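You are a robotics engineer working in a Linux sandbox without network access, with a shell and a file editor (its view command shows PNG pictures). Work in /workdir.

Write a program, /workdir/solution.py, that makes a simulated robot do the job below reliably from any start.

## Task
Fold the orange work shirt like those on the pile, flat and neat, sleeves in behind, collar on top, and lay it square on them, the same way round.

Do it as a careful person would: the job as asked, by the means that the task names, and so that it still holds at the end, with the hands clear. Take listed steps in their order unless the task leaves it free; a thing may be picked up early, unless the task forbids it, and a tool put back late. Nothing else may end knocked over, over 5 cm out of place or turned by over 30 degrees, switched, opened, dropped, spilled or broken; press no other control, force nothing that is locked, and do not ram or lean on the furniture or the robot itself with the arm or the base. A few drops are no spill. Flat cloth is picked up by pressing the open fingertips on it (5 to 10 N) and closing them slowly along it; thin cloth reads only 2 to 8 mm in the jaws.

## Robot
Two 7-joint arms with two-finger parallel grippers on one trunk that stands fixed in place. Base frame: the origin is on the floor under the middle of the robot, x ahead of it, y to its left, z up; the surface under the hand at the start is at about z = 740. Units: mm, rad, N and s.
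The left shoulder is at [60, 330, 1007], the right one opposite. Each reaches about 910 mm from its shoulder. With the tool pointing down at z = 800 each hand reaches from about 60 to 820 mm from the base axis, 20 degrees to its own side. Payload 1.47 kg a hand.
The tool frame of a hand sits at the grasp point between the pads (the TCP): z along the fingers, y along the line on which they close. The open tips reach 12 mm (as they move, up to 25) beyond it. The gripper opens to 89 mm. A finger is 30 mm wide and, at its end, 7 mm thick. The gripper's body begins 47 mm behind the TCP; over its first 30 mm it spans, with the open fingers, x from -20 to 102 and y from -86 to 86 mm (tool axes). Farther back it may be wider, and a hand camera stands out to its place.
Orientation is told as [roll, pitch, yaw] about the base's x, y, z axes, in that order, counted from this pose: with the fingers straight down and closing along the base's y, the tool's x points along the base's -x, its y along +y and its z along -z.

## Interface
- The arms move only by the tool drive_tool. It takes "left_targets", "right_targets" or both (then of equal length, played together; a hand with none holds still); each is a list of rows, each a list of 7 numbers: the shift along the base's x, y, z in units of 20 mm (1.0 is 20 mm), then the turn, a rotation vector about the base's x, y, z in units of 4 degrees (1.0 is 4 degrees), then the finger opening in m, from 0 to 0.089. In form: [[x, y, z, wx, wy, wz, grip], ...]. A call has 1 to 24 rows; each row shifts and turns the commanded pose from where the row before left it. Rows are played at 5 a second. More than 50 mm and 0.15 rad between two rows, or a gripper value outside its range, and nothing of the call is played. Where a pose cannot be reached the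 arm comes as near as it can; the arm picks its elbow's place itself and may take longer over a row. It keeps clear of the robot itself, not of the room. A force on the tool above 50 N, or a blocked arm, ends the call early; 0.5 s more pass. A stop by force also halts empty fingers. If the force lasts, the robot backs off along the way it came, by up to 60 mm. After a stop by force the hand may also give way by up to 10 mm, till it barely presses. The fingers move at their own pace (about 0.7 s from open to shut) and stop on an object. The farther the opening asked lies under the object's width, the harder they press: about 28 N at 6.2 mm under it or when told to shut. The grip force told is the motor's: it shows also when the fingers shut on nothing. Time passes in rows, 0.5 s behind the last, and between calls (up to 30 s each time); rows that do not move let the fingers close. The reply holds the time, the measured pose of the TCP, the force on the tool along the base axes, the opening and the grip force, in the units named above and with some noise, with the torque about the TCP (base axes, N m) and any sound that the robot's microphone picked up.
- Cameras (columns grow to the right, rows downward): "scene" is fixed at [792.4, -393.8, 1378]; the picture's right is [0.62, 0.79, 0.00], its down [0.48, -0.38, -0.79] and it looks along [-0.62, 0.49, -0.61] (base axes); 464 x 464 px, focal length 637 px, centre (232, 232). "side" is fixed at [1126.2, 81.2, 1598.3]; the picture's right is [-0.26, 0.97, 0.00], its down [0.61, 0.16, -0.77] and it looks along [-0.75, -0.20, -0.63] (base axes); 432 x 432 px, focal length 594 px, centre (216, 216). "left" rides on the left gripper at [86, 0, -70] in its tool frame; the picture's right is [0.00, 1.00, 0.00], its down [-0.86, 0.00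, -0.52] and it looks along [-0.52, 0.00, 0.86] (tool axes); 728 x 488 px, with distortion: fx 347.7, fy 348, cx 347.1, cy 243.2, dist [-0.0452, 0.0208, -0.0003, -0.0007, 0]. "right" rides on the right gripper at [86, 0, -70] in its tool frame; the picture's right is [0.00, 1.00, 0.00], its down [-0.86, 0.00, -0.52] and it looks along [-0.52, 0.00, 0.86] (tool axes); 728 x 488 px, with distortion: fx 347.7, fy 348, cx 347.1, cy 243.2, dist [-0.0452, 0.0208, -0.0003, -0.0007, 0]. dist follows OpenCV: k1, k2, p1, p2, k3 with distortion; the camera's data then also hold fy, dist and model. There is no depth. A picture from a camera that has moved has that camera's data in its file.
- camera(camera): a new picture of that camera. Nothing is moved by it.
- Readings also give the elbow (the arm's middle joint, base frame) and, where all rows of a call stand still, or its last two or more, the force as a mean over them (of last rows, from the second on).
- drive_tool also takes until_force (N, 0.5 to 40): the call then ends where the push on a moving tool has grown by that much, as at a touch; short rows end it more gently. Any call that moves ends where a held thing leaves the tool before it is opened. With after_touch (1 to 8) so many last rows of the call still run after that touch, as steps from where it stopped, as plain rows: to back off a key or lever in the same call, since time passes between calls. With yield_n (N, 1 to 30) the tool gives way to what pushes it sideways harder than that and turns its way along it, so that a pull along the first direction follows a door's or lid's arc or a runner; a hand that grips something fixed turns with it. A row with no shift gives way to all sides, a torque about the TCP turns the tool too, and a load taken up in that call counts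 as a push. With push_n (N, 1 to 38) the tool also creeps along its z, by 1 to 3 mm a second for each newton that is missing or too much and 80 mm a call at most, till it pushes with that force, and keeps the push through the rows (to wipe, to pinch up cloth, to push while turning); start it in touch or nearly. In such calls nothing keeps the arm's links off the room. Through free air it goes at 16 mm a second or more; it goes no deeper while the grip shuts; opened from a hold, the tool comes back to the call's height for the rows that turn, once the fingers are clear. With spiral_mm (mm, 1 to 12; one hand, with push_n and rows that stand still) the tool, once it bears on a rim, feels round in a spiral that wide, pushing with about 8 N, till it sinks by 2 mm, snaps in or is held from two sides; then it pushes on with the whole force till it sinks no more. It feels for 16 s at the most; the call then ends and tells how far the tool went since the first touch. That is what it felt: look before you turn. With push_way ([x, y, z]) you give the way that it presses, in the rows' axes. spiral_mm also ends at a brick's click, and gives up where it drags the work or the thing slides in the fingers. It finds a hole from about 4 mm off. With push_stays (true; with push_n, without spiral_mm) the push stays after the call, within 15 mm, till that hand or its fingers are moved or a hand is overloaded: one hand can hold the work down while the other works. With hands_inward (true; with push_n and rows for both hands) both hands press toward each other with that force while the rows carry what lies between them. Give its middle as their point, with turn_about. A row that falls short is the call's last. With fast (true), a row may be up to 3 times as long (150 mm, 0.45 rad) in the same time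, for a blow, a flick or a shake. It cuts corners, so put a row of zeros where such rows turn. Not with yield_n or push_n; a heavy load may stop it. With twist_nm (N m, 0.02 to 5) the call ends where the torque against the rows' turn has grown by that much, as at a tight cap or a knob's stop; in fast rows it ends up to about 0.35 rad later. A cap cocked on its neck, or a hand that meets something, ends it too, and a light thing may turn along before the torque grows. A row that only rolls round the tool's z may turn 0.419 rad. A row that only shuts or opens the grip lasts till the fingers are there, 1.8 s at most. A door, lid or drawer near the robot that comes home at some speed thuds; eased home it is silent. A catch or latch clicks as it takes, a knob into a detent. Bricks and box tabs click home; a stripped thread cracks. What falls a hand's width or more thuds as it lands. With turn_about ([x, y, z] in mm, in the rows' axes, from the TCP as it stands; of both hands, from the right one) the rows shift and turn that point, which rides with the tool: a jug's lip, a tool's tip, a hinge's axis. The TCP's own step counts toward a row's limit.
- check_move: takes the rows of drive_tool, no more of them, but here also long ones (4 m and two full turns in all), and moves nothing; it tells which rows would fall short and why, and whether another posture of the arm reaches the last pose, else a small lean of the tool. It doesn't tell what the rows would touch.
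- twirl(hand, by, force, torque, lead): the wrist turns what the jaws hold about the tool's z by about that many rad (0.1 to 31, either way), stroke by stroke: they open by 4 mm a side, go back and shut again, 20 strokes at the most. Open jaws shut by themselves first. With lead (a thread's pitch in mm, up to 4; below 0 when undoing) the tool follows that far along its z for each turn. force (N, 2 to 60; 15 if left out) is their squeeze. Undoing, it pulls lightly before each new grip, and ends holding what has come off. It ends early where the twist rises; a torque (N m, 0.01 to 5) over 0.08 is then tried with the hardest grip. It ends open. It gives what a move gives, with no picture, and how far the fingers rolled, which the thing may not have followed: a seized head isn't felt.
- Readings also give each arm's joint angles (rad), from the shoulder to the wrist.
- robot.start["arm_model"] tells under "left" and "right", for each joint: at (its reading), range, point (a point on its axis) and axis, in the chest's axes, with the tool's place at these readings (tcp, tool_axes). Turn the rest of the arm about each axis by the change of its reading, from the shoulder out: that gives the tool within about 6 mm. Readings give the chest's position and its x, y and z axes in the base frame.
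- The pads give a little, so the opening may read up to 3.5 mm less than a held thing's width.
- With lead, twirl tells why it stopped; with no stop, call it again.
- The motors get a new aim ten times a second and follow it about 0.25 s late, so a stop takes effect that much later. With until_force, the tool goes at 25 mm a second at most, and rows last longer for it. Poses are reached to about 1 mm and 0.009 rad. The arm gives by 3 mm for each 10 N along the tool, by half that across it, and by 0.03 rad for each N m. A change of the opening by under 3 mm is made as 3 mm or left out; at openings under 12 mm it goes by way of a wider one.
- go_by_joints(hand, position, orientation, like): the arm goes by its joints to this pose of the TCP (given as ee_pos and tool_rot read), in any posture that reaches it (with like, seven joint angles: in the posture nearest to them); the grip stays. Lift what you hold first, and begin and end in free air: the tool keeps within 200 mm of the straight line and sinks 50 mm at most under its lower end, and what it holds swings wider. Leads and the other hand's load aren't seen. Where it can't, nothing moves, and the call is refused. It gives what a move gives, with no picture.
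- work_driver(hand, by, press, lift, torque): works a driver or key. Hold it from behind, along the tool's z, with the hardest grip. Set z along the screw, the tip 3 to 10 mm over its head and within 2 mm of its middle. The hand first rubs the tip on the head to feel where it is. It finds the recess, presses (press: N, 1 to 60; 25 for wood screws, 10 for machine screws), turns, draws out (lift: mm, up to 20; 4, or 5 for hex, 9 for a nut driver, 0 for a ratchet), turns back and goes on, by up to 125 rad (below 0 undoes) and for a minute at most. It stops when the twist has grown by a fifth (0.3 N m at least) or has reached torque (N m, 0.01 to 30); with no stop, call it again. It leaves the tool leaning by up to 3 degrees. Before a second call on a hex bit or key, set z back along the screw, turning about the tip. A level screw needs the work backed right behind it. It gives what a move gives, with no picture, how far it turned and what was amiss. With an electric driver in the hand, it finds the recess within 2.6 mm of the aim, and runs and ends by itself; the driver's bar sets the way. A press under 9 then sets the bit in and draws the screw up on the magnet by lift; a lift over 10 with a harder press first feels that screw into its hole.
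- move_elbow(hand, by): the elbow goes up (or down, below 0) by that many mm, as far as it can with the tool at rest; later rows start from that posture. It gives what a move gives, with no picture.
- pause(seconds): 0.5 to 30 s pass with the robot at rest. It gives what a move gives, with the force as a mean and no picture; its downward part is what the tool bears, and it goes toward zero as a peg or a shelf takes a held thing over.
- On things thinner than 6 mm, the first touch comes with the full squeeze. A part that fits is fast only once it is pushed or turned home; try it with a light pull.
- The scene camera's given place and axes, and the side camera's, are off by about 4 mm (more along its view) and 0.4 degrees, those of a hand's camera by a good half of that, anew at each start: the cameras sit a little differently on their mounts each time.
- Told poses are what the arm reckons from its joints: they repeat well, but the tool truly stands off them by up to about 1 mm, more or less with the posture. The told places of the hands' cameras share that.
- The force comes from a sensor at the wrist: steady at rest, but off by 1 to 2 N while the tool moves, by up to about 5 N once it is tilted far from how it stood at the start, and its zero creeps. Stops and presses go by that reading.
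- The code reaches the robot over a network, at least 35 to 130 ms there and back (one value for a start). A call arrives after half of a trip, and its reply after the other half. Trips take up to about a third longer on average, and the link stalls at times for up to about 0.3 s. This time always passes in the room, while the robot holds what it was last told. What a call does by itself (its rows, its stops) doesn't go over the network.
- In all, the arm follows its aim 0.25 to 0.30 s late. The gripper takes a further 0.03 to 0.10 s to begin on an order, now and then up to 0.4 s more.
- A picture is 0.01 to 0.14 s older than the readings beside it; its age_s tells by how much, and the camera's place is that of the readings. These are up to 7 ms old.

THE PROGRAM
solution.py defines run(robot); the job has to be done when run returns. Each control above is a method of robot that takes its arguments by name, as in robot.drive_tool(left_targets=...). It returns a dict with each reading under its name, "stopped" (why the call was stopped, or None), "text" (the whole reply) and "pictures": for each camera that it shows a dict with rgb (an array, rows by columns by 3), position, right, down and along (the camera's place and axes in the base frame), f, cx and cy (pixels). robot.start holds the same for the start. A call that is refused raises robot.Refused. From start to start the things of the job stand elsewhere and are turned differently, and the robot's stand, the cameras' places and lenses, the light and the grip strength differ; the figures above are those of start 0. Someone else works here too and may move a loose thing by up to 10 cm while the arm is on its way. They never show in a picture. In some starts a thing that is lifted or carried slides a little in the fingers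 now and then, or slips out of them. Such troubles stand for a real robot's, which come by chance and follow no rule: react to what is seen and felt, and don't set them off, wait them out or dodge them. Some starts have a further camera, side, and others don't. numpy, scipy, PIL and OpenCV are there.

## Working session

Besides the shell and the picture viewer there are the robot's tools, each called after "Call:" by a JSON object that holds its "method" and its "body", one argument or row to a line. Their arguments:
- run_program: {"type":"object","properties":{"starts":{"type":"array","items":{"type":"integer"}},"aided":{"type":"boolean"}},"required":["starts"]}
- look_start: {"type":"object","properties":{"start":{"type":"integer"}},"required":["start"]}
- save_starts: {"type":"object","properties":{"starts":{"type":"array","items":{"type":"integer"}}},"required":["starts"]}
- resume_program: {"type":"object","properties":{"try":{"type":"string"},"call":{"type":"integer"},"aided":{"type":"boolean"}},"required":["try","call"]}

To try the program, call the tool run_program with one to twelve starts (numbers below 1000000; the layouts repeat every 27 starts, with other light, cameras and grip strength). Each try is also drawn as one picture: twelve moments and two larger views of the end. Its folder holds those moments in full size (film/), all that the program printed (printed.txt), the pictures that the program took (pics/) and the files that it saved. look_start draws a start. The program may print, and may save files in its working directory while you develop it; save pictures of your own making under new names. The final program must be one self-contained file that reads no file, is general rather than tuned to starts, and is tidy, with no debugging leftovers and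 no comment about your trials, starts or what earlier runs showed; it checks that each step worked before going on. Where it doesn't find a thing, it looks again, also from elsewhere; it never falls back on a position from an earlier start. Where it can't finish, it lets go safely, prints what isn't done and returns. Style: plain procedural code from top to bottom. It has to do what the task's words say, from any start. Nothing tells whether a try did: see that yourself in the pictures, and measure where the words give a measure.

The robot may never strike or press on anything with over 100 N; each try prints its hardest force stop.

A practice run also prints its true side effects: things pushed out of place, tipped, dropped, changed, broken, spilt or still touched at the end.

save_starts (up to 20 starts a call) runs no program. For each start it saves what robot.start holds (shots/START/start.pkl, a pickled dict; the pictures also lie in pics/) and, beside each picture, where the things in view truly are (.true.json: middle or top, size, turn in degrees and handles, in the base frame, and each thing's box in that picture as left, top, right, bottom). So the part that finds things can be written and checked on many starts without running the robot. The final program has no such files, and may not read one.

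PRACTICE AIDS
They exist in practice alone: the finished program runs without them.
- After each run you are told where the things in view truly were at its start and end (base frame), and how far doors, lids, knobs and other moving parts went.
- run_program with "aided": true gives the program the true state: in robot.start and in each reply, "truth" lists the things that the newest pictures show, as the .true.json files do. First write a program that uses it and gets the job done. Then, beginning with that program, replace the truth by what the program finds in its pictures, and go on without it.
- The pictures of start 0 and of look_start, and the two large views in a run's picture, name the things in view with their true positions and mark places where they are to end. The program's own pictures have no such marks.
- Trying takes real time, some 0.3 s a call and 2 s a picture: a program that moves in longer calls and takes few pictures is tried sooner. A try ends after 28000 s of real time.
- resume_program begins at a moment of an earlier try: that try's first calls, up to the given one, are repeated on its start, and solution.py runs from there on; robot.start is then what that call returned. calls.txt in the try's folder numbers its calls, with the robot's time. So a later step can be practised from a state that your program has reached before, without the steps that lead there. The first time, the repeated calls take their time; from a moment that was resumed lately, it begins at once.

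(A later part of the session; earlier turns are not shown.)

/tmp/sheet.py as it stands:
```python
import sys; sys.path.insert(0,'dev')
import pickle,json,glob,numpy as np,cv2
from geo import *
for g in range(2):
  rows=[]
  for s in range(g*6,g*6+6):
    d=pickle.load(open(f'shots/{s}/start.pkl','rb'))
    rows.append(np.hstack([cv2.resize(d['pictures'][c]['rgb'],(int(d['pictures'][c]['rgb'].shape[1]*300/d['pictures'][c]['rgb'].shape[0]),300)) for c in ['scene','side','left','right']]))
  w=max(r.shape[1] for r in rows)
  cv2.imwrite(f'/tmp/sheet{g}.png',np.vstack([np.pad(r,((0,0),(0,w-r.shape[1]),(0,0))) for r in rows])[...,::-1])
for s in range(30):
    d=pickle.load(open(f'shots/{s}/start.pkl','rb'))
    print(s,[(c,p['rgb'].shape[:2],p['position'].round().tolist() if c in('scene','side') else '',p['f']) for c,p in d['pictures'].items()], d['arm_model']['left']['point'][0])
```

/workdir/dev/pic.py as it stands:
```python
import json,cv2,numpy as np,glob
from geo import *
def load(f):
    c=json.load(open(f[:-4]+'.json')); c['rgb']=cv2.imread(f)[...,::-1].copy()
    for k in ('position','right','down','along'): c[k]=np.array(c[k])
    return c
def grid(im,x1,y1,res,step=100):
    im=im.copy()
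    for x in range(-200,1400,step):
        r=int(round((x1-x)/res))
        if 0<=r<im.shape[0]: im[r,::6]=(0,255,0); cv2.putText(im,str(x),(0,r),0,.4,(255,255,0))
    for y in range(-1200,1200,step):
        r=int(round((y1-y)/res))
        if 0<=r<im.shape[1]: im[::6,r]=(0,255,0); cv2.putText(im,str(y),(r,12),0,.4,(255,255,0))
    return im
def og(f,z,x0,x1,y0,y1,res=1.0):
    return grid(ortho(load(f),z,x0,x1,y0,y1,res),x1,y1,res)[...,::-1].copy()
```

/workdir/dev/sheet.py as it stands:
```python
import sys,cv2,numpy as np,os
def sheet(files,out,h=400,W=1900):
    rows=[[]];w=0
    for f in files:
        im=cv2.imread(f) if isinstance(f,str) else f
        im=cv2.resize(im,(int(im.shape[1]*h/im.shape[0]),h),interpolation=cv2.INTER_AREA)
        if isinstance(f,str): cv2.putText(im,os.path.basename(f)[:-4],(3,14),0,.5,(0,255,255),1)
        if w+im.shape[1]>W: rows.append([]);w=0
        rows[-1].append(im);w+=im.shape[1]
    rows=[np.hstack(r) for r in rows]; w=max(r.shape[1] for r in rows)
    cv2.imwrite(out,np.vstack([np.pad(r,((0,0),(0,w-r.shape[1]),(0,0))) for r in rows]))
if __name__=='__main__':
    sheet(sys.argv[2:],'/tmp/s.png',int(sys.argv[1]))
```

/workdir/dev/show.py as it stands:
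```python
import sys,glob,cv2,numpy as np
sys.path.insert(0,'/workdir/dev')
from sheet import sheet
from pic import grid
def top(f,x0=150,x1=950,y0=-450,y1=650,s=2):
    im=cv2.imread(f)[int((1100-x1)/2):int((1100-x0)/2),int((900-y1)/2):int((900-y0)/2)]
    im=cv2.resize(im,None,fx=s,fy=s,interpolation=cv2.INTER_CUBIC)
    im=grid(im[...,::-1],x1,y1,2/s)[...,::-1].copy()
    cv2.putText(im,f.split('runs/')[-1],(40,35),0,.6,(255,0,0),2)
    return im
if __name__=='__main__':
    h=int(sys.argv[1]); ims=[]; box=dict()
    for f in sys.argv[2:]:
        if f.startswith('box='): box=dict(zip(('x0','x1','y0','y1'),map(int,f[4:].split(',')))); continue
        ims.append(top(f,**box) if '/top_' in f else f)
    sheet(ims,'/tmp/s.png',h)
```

Call:
{"method": "run_program", "body": {
  "starts": [4,9,11,12,13,14,15,18],
  "aided": true
}}

```text
start 4: the program ran to its end; ended at 114 s after 58 calls; force stops 0; side effects: wear pile was pushed out of place; picture: runs/030_start4/film.png
truly, at the start (base frame, mm): orange work shirt middle [457.0, -75.0, 759.0], its own corners (two of the hem, then the upper outer ends) [[415.0, 172.0, 742.0], [343.0, -269.0, 745.0], [515.0, -265.0, 741.0], [507.0, 119.0, 741.0]], the middle of its top edge [559.0, -112.0, 742.0], 37% lying open; folded orange work shirt middle [439.0, -601.0, 789.0], turned -85.0 degrees; folded orange work shirt middle [449.0, -588.0, 769.0], turned -84.0 degrees; folded orange work shirt middle [445.0, -598.0, 749.0], turned -87.0 degrees
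truly, at the end (base frame, mm): orange work shirt middle [546.0, 213.0, 751.0], its own corners (two of the hem, then the upper outer ends) [[765.0, 94.0, 742.0], [322.0, 80.0, 742.0], [339.0, 230.0, 747.0], [705.0, 192.0, 745.0]], the middle of its top edge [559.0, 36.0, 742.0], 42% lying open
   measure_half -> [{'left': [685, 344], 'right': [678, 81]}, [358, 162], [356, 308], 325.4]
   measure_half -> [{'left': [685, 343], 'right': [678, 80]}, [357, 163], [356, 310], 324.4]
   measure_half -> [{'left': [635, 348], 'right': [690, 84]}, [357, 108], [351, 252], 329.3]
Not done: a place is out of the right hand's reach

start 9: the program ran to its end; ended at 145 s after 76 calls; force stops 0; side effects: none; picture: runs/030_start9/film.png
truly, at the start (base frame, mm): orange work shirt middle [413.0, -117.0, 759.0], its own corners (two of the hem, then the upper outer ends) [[331.0, 120.0, 742.0], [333.0, -327.0, 745.0], [502.0, -295.0, 741.0], [430.0, 83.0, 741.0]], the middle of its top edge [520.0, -137.0, 742.0], 37% lying open; folded orange work shirt middle [510.0, -597.0, 789.0], turned -94.0 degrees; folded orange work shirt middle [522.0, -594.0, 769.0], turned -93.0 degrees; folded orange work shirt middle [516.0, -603.0, 749.0], turned -95.0 degrees
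truly, at the end (base frame, mm): orange work shirt middle [498.0, -597.0, 811.0], its own corners (two of the hem, then the upper outer ends) [[625.0, -575.0, 809.0], [611.0, -644.0, 804.0], [567.0, -534.0, 800.0], [560.0, -652.0, 808.0]], the middle of its top edge [687.0, -598.0, 800.0], 29% lying open; folded orange work shirt middle [508.0, -598.0, 789.0], turned -94.0 degrees
   measure_half -> [{'left': [677, 342], 'right': [664, 83]}, [362, 172], [352, 323], 328.9]
   measure_half -> [{'left': [675, 343], 'right': [666, 85]}, [363, 169], [353, 320], 329.8]
   measure_folded -> [[9, 0, 20, 5], 5.8, 147.9]

start 11: the program ran to its end; ended at 137 s after 69 calls; force stops 0; side effects: none; picture: runs/030_start11/film.png
truly, at the start (base frame, mm): orange work shirt middle [518.0, 26.0, 759.0], its own corners (two of the hem, then the upper outer ends) [[509.0, 275.0, 742.0], [381.0, -153.0, 745.0], [553.0, -170.0, 741.0], [593.0, 212.0, 741.0]], the middle of its top edge [616.0, -25.0, 742.0], 37% lying open
truly, at the end (base frame, mm): orange work shirt middle [518.0, -568.0, 810.0], its own corners (two of the hem, then the upper outer ends) [[631.0, -512.0, 800.0], [666.0, -565.0, 801.0], [563.0, -483.0, 800.0], [578.0, -591.0, 807.0]], the middle of its top edge [690.0, -499.0, 800.0], 29% lying open; folded orange work shirt middle [527.0, -563.0, 789.0], turned -72.0 degrees
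   measure_half -> [{'left': [688, 347], 'right': [674, 88]}, [362, 172], [358, 320], 327.9]
   measure_half -> [{'left': [689, 346], 'right': [674, 87]}, [362, 173], [358, 320], 327.4]
   measure_folded -> [[6, 2, 12, 4], 8.0, 144.0]

start 12: the program ran to its end; ended at 139 s after 69 calls; force stops 0; side effects: none; picture: runs/030_start12/film.png
truly, at the start (base frame, mm): orange work shirt middle [579.0, 85.0, 759.0], its own corners (two of the hem, then the upper outer ends) [[560.0, 335.0, 742.0], [448.0, -98.0, 745.0], [620.0, -110.0, 741.0], [646.0, 274.0, 741.0]], the middle of its top edge [677.0, 38.0, 742.0], 37% lying open; folded orange work shirt middle [601.0, -459.0, 789.0], turned -89.0 degrees
truly, at the end (base frame, mm): orange work shirt middle [584.0, -461.0, 809.0], its own corners (two of the hem, then the upper outer ends) [[719.0, -436.0, 800.0], [712.0, -479.0, 802.0], [654.0, -391.0, 800.0], [630.0, -500.0, 808.0]], the middle of its top edge [769.0, -452.0, 800.0], 29% lying open; folded orange work shirt middle [598.0, -459.0, 789.0], turned -90.0 degrees
   measure_half -> [{'left': [692, 340], 'right': [672, 72]}, [353, 174], [354, 319], 319.5]
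   measure_half -> [{'left': [692, 340], 'right': [673, 72]}, [352, 174], [354, 320], 319.7]
   measure_folded -> [[4, 4, 14, 0], 7.5, 147.0]

start 13: the program ran to its end; ended at 142 s after 69 calls; force stops 0; side effects: none; picture: runs/030_start13/film.png
truly, at the start (base frame, mm): orange work shirt middle [455.0, 110.0, 759.0], its own corners (two of the hem, then the upper outer ends) [[394.0, 353.0, 742.0], [358.0, -93.0, 745.0], [529.0, -75.0, 741.0], [489.0, 307.0, 741.0]], the middle of its top edge [561.0, 81.0, 742.0], 37% lying open
truly, at the end (base frame, mm): orange work shirt middle [546.0, -443.0, 813.0], its own corners (two of the hem, then the upper outer ends) [[649.0, -402.0, 803.0], [634.0, -438.0, 805.0], [607.0, -354.0, 801.0], [547.0, -415.0, 810.0]], the middle of its top edge [726.0, -382.0, 800.0], 29% lying open; folded orange work shirt middle [561.0, -438.0, 789.0], turned -74.0 degrees
   measure_half -> [{'left': [691, 340], 'right': [669, 75]}, [355, 174], [354, 322], 323.6]
   measure_half -> [{'left': [691, 340], 'right': [669, 76]}, [356, 174], [355, 322], 323.2]
   measure_folded -> [[1, -3, 16, 1], 5.0, 145.9]

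start 14: the program ran to its end; ended at 144 s after 73 calls; force stops 0; side effects: none; picture: runs/030_start14/film.png
truly, at the start (base frame, mm): orange work shirt middle [451.0, -83.0, 759.0], its own corners (two of the hem, then the upper outer ends) [[332.0, 137.0, 742.0], [407.0, -304.0, 745.0], [568.0, -244.0, 741.0], [436.0, 116.0, 741.0]], the middle of its top edge [561.0, -86.0, 742.0], 37% lying open; folded orange work shirt middle [454.0, -578.0, 789.0], turned -99.0 degrees; folded orange work shirt middle [466.0, -581.0, 769.0], turned -98.0 degrees; folded orange work shirt middle [459.0, -584.0, 749.0], turned -100.0 degrees
truly, at the end (base frame, mm): orange work shirt middle [449.0, -582.0, 810.0], its own corners (two of the hem, then the upper outer ends) [[581.0, -580.0, 800.0], [587.0, -640.0, 800.0], [529.0, -526.0, 800.0], [492.0, -637.0, 808.0]], the middle of its top edge [633.0, -597.0, 800.0], 29% lying open; folded orange work shirt middle [451.0, -583.0, 789.0], turned -99.0 degrees
   measure_half -> [{'left': [685, 338], 'right': [667, 78]}, [361, 179], [354, 331], 325.1]
   measure_half -> [{'left': [685, 338], 'right': [667, 78]}, [361, 179], [354, 330], 325.1]
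   measure_folded -> [[-2, -3, 17, 11], 4.2, 147.1]

start 15: the program ran to its end; ended at 131 s after 70 calls; force stops 0; side effects: none; picture: runs/030_start15/film.png
truly, at the start (base frame, mm): orange work shirt middle [420.0, 57.0, 759.0], its own corners (two of the hem, then the upper outer ends) [[302.0, 277.0, 742.0], [376.0, -164.0, 745.0], [537.0, -104.0, 741.0], [405.0, 256.0, 741.0]], the middle of its top edge [530.0, 54.0, 742.0], 36% lying open; folded orange work shirt middle [494.0, -476.0, 789.0], turned -86.0 degrees; folded orange work shirt middle [504.0, -463.0, 769.0], turned -84.0 degrees; folded orange work shirt middle [499.0, -473.0, 749.0], turned -87.0 degrees
truly, at the end (base frame, mm): orange work shirt middle [489.0, -478.0, 810.0], its own corners (two of the hem, then the upper outer ends) [[616.0, -432.0, 800.0], [611.0, -487.0, 803.0], [554.0, -404.0, 800.0], [546.0, -514.0, 807.0]], the middle of its top edge [676.0, -460.0, 801.0], 29% lying open; folded orange work shirt middle [505.0, -479.0, 789.0], turned -85.0 degrees
   measure_half -> [{'left': [678, 351], 'right': [665, 97]}, [367, 170], [364, 317], 332.2]
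   measure_half -> [{'left': [678, 351], 'right': [665, 98]}, [367, 170], [364, 317], 332.5]
   measure_folded -> [[9, 1, 12, 7], -0.4, 143.0]

start 18: the program ran to its end; ended at 136 s after 70 calls; force stops 0; side effects: none; picture: runs/030_start18/film.png
truly, at the start (base frame, mm): orange work shirt middle [452.0, 96.0, 759.0], its own corners (two of the hem, then the upper outer ends) [[367.0, 331.0, 742.0], [374.0, -116.0, 745.0], [543.0, -81.0, 741.0], [466.0, 295.0, 741.0]], the middle of its top edge [559.0, 77.0, 742.0], 37% lying open
truly, at the end (base frame, mm): orange work shirt middle [519.0, -442.0, 810.0], its own corners (two of the hem, then the upper outer ends) [[617.0, -465.0, 805.0], [629.0, -509.0, 804.0], [610.0, -402.0, 800.0], [554.0, -504.0, 807.0]], the middle of its top edge [709.0, -467.0, 800.0], 30% lying open; folded orange work shirt middle [524.0, -440.0, 789.0], turned -102.0 degrees
   measure_half -> [{'left': [689, 351], 'right': [666, 100]}, [370, 187], [366, 335], 339.5]
   measure_half -> [{'left': [691, 351], 'right': [665, 100]}, [370, 189], [366, 336], 339.6]
   measure_folded -> [[5, 5, 14, 0], 14.5, 146.2]
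```

```bash
cd /workdir; grep -v "truth\|view" runs/030_start4/log.txt | cut -c1-200 | tail -22; python3 dev/show.py 470 box=280,780,-450,0 runs/030_start{9,11,12,13,14,15,18}/top_12.png box=230,860,-80,430 runs/030_start4/top_{09,11}.png
```

```text
#35 d2 t=69.4/599 r[412, -805, 858] F[0.2, 0.0, -0.2] w88.8 
#36 d4 t=74.0/603 r[412, -805, 760] F[0.0, 0.2, 0.4] w88.8 
#37 d4 t=75.4/606 r[419, -694, 760] F[-0.1, -2.4, 2.0] w88.8 
#38 d3 t=76.6/610 r[429, -615, 759] F[-0.7, -1.6, 1.9] w88.8 
#39 d3 t=77.9/613 r[439, -537, 758] F[0.1, -1.0, -0.3] w88.8 
#40 d3 t=79.1/617 r[449, -461, 760] F[-0.2, -1.1, -0.4] w88.8 
#41 d3 t=80.4/621 r[459, -383, 759] F[-0.5, -3.6, 4.5] w89.2 
#42 d5 t=82.0/623 r[458, -407, 928] F[0.3, 0.2, 0.3] w88.8 
#43 d14 t=85.5/626 r[457, -225, 1221] F[0.9, 0.6, -0.1] w88.8 
   find_pile -> [[487, -234], -0.8, [356, 281], 'mask']
#45 d6 t=88.3/630 l[547, 310, 1221] F[0.0, 0.2, -0.2] w88.4 r[546, 19, 1223] F[1.0, 0.6, 0.0] w88.8 
   measure_half -> [{'left': [685, 343], 'right': [678, 80]}, [357, 163], [356, 310], 324.4]
#48 d14 t=92.8/637 l[686, 344, 865] F[0.2, -0.1, -0.6] w88.4 r[679, 74, 864] F[0.3, 0.0, -0.1] w88.8 
   mismatch -> 48.0
#51 d4 t=95.5/655 l[686, 343, 783] F[0.0, -0.4, 0.1] w60.5 r[680, 73, 782] F[-0.2, 0.0, 0.1] w60.1 
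#52 d13 t=105.1/833 l[687, 342, 770] F[-0.4, -0.3, 7.4] w7.1 r[680, 75, 772] F[-0.4, -0.6, 6.9] w3.6 
#53 d3 t=106.9/863 l[666, 343, 845] F[0.0, -0.5, -0.4] w4.4 r[659, 74, 845] F[0.3, 0.4, -0.2] w3.6 
#54 d3 t=108.3/884 l[687, 342, 778] F[-0.5, -0.2, 2.1] w4.4 r[679, 75, 780] F[0.1, 0.4, -0.1] w3.6 
#55 d4 t=110.3/906 l[686, 342, 887] F[0.0, -0.5, -0.2] w31.5 r[680, 74, 889] F[0.4, 0.3, -0.5] w32.3 
#56 d14 t=113.8/909 l[547, 311, 1222] F[-0.5, -0.5, 0.3] w88.4 r[547, 20, 1222] F[0.5, 0.9, 0.4] w88.8 
   measure_half -> [{'left': [635, 348], 'right': [690, 84]}, [357, 108], [351, 252], 329.3]
Not done: a place is out of the right hand's reach
```

View /tmp/s.png

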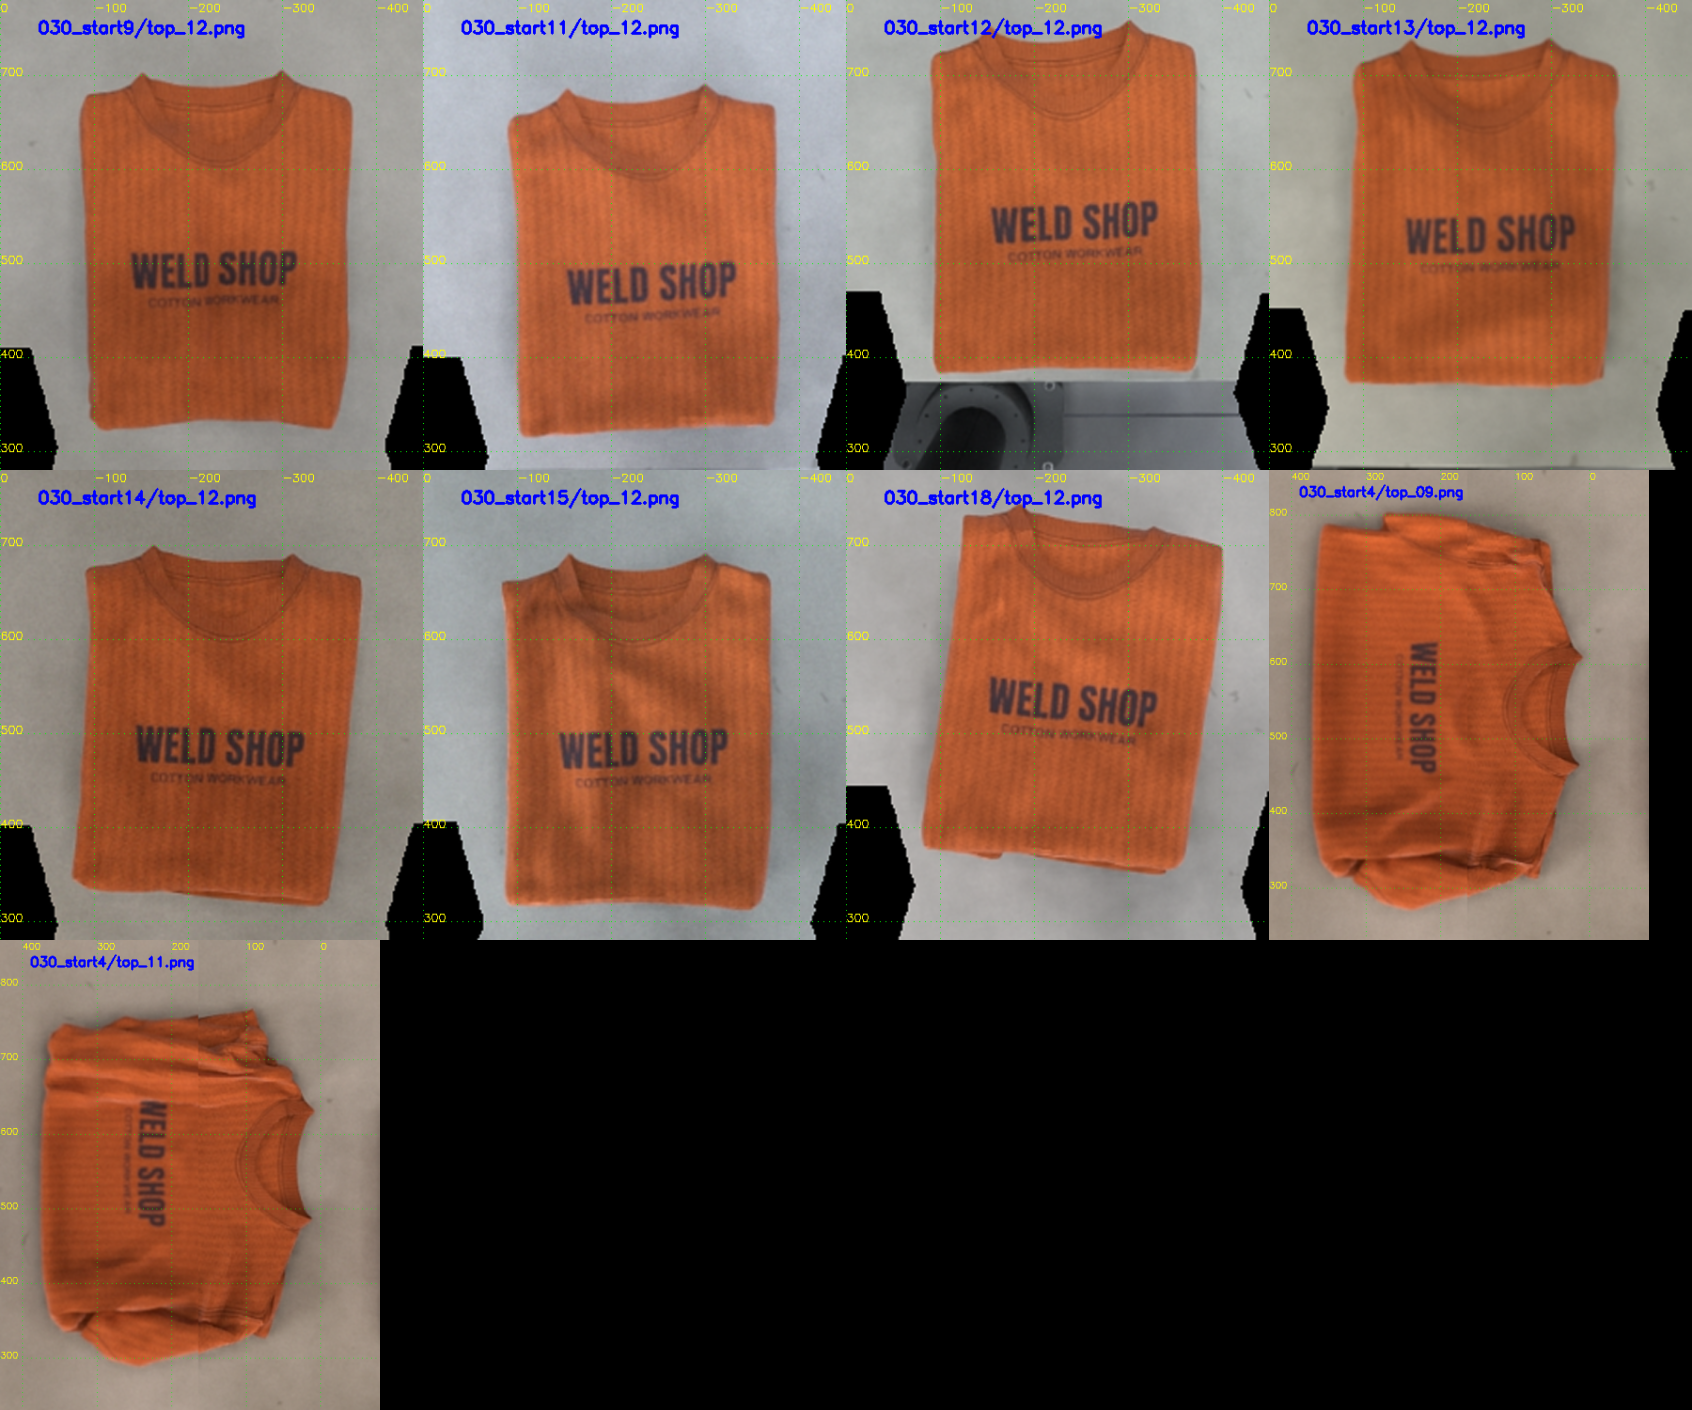

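```bash
cd /workdir && grep -n "truth own" runs/030_start4/log.txt | cut -c1-200; grep "^#[12][0-9] " runs/030_start4/log.txt | cut -c1-150; for s in 9 11 12 13 14 15 18; do echo; grep "truth own" runs/030_start$s/log.txt | sed -n 2p | cut -c1-100; grep -A8 " d13 .* w[0-9]\.[0-9] " runs/030_start$s/log.txt | grep "^#" | head -6 | cut -c1-150; done; sed -n 48,53p runs/030_start4/calls.txt
```

```text
4:   truth own [[415, 172, 742], [343, -269, 745], [515, -265, 741], [507, 119, 741]] neck [559.0, -112.0, 742.0] top 806.0 corners [[621, 89, 743], [347, 134, 786], [308, -260, 770], [647, -285, 743]
31:   truth own [[752, 65, 742], [307, 77, 742], [321, 226, 748], [732, 175, 745]] neck [537.0, 37.0, 742.0] top 784.0 corners [[760, 58, 752], [785, 358, 748], [310, 339, 751], [307, 77, 742]]
64:   truth own [[765, 94, 742], [322, 80, 742], [339, 230, 747], [705, 192, 745]] neck [559.0, 36.0, 742.0] top 788.0 corners [[769, 95, 754], [736, 361, 741], [331, 343, 752], [322, 80, 742]]
#11 d10 t=17.9/23 l[602, 76, 866] F[0.1, 0.0, -0.1] w88.8 r[640, -259, 865] F[-0.2, -0.4, -0.1] w88.8 
#14 d4 t=20.4/42 l[602, 75, 782] F[0.3, -0.1, 0.1] w45.1 r[639, -259, 783] F[-0.2, 0.0, 0.1] w44.7 
#15 d11 t=28.9/175 l[604, 75, 769] F[-0.1, 0.4, 6.0] w7.1 r[641, -258, 767] F[-0.5, 0.4, 6.7] w6.1 
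#16 d3 t=30.9/244 l[582, 76, 844] F[0.3, 0.0, -0.3] w7.1 r[619, -259, 842] F[0.2, 0.4, -0.4] w2.7 
#17 d23 t=36.1/343 l[708, -53, 1381] F[-0.8, -0.1, -0.8] w6.7 r[345, -72, 1394] F[1.3, 0.6, -0.5] w2.7 
#18 d2 t=37.2/354 l[711, -53, 1381] F[-1.1, 0.1, -0.4] w6.7 r[341, -72, 1394] F[1.2, 0.4, -0.3] w2.7 
#19 d2 t=38.2/365 l[714, -53, 1381] F[-1.4, 0.0, -0.4] w6.7 r[339, -71, 1395] F[1.5, 0.1, -0.5] w2.7 
#20 d24 t=43.8/432 l[732, 296, 973] F[-0.5, -0.2, -0.4] w3.6 r[348, 279, 956] F[0.2, -0.1, -0.2] w2.7 
#21 d10 t=47.1/470 l[732, 199, 876] F[-0.6, 0.3, -0.2] w3.6 r[342, 192, 880] F[0.7, 0.2, -0.5] w2.7 
#22 d2 t=48.6/489 l[744, 199, 875] F[-1.6, 0.0, -0.1] w3.6 r[329, 193, 881] F[2.0, 0.0, -0.3] w2.7 
#23 d2 t=50.3/511 l[754, 200, 875] F[-3.2, 0.2, -0.4] w3.1 r[320, 193, 881] F[4.3, 0.2, -0.3] w2.7 
#24 d2 t=51.8/530 l[757, 200, 874] F[-4.7, 0.4, -0.5] w3.6 r[317, 192, 882] F[4.8, 0.1, -0.7] w2.7 
#25 d8 t=53.9/552 l[757, 142, 816] F[-4.4, 0.3, -0.6] w3.6 r[320, 134, 809] F[4.6, -0.3, -0.1] w2.7 
#26 d4 t=55.4/567 l[732, 118, 784] F[-0.3, -0.3, 0.1] w3.1 r[346, 119, 783] F[-0.2, 0.1, -0.2] w2.7 
#27 d4 t=57.4/582 l[732, 118, 894] F[-0.1, -0.1, -0.2] w32.3 r[346, 119, 893] F[0.2, 0.0, -0.4] w31.5 
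#28 d13 t=60.7/585 l[547, 310, 1221] F[0.1, -0.3, 0.3] w88.4 r[547, 20, 1221] F[0.8, 0.2, -0.3] w88.8 

   truth own [[773, 73, 742], [317, 91, 748], [297, 230, 741], [751, 177, 745]] neck [523.0, 26.0, 7
#52 d13 t=100.5/718 l[676, 342, 769] F[0.0, -0.5, 6.9] w6.1 r[666, 82, 771] F[-0.8, 0.5, 7.2] w6.7 
#53 d3 t=101.7/743 l[655, 343, 843] F[0.1, -0.2, -0.5] w6.1 r[645, 81, 846] F[-0.2, 0.3, -0.7] w6.7 
#54 d21 t=106.5/839 l[381, 49, 1317] F[1.2, 0.1, -0.7] w5.7 r[627, 28, 1310] F[-1.8, 1.1, -1.1] w6.3 
#55 d2 t=107.5/860 l[378, 49, 1317] F[2.6, 0.1, -0.7] w5.7 r[629, 28, 1310] F[-2.9, 0.9, -0.9] w6.3 
#57 d24 t=113.4/954 l[357, -240, 985] F[0.9, 0.5, 0.4] w4.8 r[620, -265, 992] F[-0.5, 0.2, -0.7] w6.3 
#58 d8 t=115.4/985 l[358, -118, 852] F[0.1, 0.2, 0.0] w4.8 r[622, -128, 849] F[-0.3, -0.5, -0.2] w6.3 

   truth own [[783, 74, 742], [321, 66, 742], [343, 225, 746], [727, 180, 745]] neck [532.0, 32.0, 7
#47 d13 t=93.2/610 l[690, 346, 770] F[-0.9, -0.3, 7.4] w6.8 r[675, 83, 771] F[0.3, 1.0, 7.3] w6.5 
#48 d3 t=94.6/634 l[669, 346, 846] F[-0.3, -0.1, -0.3] w6.8 r[654, 81, 844] F[-0.6, 0.3, -0.5] w6.5 
#49 d21 t=99.4/719 l[365, 39, 1316] F[1.3, 0.3, -1.1] w6.5 r[613, 26, 1311] F[-1.8, -0.2, -0.5] w6.5 
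#50 d2 t=100.3/732 l[362, 39, 1316] F[2.4, 0.4, -0.9] w6.5 r[616, 27, 1312] F[-3.1, -0.5, -0.3] w6.5 
#52 d24 t=106.1/836 l[349, -251, 986] F[-0.2, 0.6, -0.4] w6.1 r[616, -269, 992] F[-0.6, 0.4, -0.5] w6.5 
#53 d8 t=108.3/876 l[348, -109, 840] F[0.1, -0.9, 1.0] w6.1 r[612, -116, 841] F[-0.4, -0.6, 1.4] w6.5 

   truth own [[768, 69, 742], [337, 81, 699], [341, 206, 690], [738, 180, 745]] neck [534.0, 34.0, 7
#48 d13 t=94.8/678 l[693, 340, 770] F[-0.2, -0.9, 6.4] w7.6 r[673, 69, 771] F[-0.6, 0.8, 7.5] w6.5 
#49 d3 t=96.2/704 l[672, 340, 846] F[0.0, -0.2, -0.2] w7.3 r[652, 68, 845] F[0.4, 0.5, 0.2] w5.9 
#50 d21 t=101.0/785 l[435, 44, 1316] F[1.3, -0.1, -0.7] w6.8 r[691, 28, 1308] F[-2.0, 1.9, 0.3] w5.9 
#51 d2 t=102.1/797 l[433, 44, 1315] F[2.5, -0.2, -0.8] w6.8 r[693, 28, 1308] F[-3.1, 2.2, 0.7] w5.9 
#53 d24 t=107.8/894 l[420, -248, 985] F[0.4, -0.2, 0.2] w6.5 r[695, -266, 993] F[-0.3, 0.3, -0.1] w5.7 
#54 d8 t=110.1/936 l[419, -106, 840] F[0.3, -1.2, 1.4] w6.8 r[693, -113, 840] F[0.0, -0.9, 1.6] w5.9 

   truth own [[799, 79, 742], [321, 64, 752], [332, 230, 755], [738, 181, 753]] neck [529.0, 31.0, 7
#48 d13 t=96.3/688 l[692, 339, 770] F[-0.9, 0.0, 6.9] w6.6 r[670, 73, 770] F[-0.4, -0.1, 7.1] w5.5 
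#49 d3 t=97.7/712 l[672, 340, 844] F[-0.2, -0.1, -0.7] w6.6 r[648, 71, 843] F[-0.1, 0.3, -0.5] w5.1 
#50 d21 t=102.6/790 l[422, 52, 1316] F[1.7, -0.3, -1.3] w6.2 r[676, 29, 1309] F[-1.6, -0.6, -1.1] w5.1 
#51 d2 t=103.7/803 l[420, 52, 1316] F[2.9, -0.2, -1.5] w6.2 r[678, 30, 1308] F[-2.4, -0.7, -1.3] w5.1 
#53 d24 t=110.2/912 l[399, -239, 985] F[-0.1, -0.6, -0.4] w6.2 r[671, -264, 993] F[-0.3, -0.2, -0.6] w5.1 
#54 d8 t=112.5/950 l[402, -97, 840] F[-0.1, -1.6, 1.5] w6.2 r[672, -111, 840] F[-0.4, -1.2, 0.4] w5.1 

   truth own [[785, 67, 742], [353, 88, 741], [338, 209, 745], [717, 165, 745]] neck [524.0, 22.0, 7
#51 d13 t=100.0/663 l[686, 338, 770] F[0.0, -0.9, 7.1] w6.3 r[667, 75, 772] F[-0.4, 0.9, 7.4] w6.9 
#52 d3 t=101.3/692 l[665, 338, 845] F[-0.1, -0.3, 0.0] w6.0 r[646, 75, 846] F[0.0, 0.3, -0.4] w6.9 
#53 d21 t=106.1/779 l[394, 58, 1316] F[1.3, -0.3, -0.6] w5.7 r[642, 17, 1310] F[-1.8, 0.7, -0.8] w6.3 
#54 d2 t=107.2/793 l[391, 58, 1316] F[2.1, -0.4, -0.5] w5.7 r[644, 17, 1310] F[-2.4, 1.0, -0.7] w6.3 
#56 d24 t=113.1/904 l[350, -231, 986] F[0.3, -0.2, -0.1] w5.1 r[614, -275, 993] F[0.4, 0.0, -0.3] w6.3 
#57 d8 t=115.4/951 l[362, -89, 840] F[0.4, -1.1, 1.1] w4.8 r[628, -122, 841] F[-0.7, -0.7, 1.0] w6.3 

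   truth own [[764, 78, 742], [302, 86, 742], [362, 199, 748], [725, 176, 747]] neck [524.0, 30.0, 7
#49 d13 t=89.2/591 l[679, 351, 769] F[-1.4, -0.9, 7.4] w7.2 r[665, 93, 771] F[0.0, 0.4, 6.4] w6.4 
#50 d3 t=90.4/606 l[659, 352, 845] F[-0.1, -0.2, -0.2] w6.7 r[644, 92, 845] F[-0.5, -0.6, -0.4] w6.4 
#51 d21 t=95.2/673 l[368, 48, 1318] F[1.6, -0.2, -0.7] w6.4 r[611, 30, 1312] F[-1.7, -0.1, -0.9] w6.4 
#52 d2 t=96.5/689 l[366, 48, 1317] F[2.5, -0.2, -0.9] w6.4 r[614, 31, 1311] F[-2.8, -0.3, -0.9] w6.4 
#54 d24 t=102.1/788 l[347, -243, 985] F[0.4, -0.3, 0.1] w6.4 r[608, -264, 993] F[-0.7, -0.7, -0.8] w6.4 
#55 d8 t=104.4/836 l[349, -100, 840] F[0.7, -1.0, 1.5] w6.4 r[607, -111, 841] F[-0.3, -1.4, 1.2] w6.4 

   truth own [[804, 99, 742], [337, 77, 743], [311, 216, 741], [729, 179, 744]] neck [528.0, 29.0, 7
#49 d13 t=93.4/607 l[690, 350, 767] F[-0.4, -0.2, 7.3] w7.6 r[666, 96, 771] F[0.5, 0.8, 7.0] w6.3 
#50 d3 t=94.5/627 l[669, 351, 843] F[0.1, -0.3, -0.2] w7.3 r[644, 95, 844] F[0.1, 0.2, -0.4] w5.9 
#51 d20 t=99.1/709 l[444, 58, 1316] F[0.8, -0.2, -0.3] w6.9 r[682, 1, 1309] F[-0.6, 2.0, -0.5] w5.3 
#52 d2 t=100.1/723 l[440, 59, 1316] F[3.2, -0.7, -0.8] w6.9 r[686, 1, 1309] F[-2.3, 2.3, 0.0] w5.3 
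#54 d24 t=106.5/833 l[382, -230, 987] F[0.8, 0.4, 1.2] w6.3 r[641, -289, 992] F[-0.6, 0.2, -0.6] w5.3 
#55 d8 t=109.5/893 l[406, -86, 839] F[0.1, -1.1, 1.8] w5.9 r[663, -136, 841] F[-0.3, -1.5, 1.6] w5.3 
48 92.8 s drive_tool
49 92.9 s camera
50 93.1 s camera
51 95.5 s drive_tool
52 105.1 s drive_tool
53 106.9 s drive_tool
```

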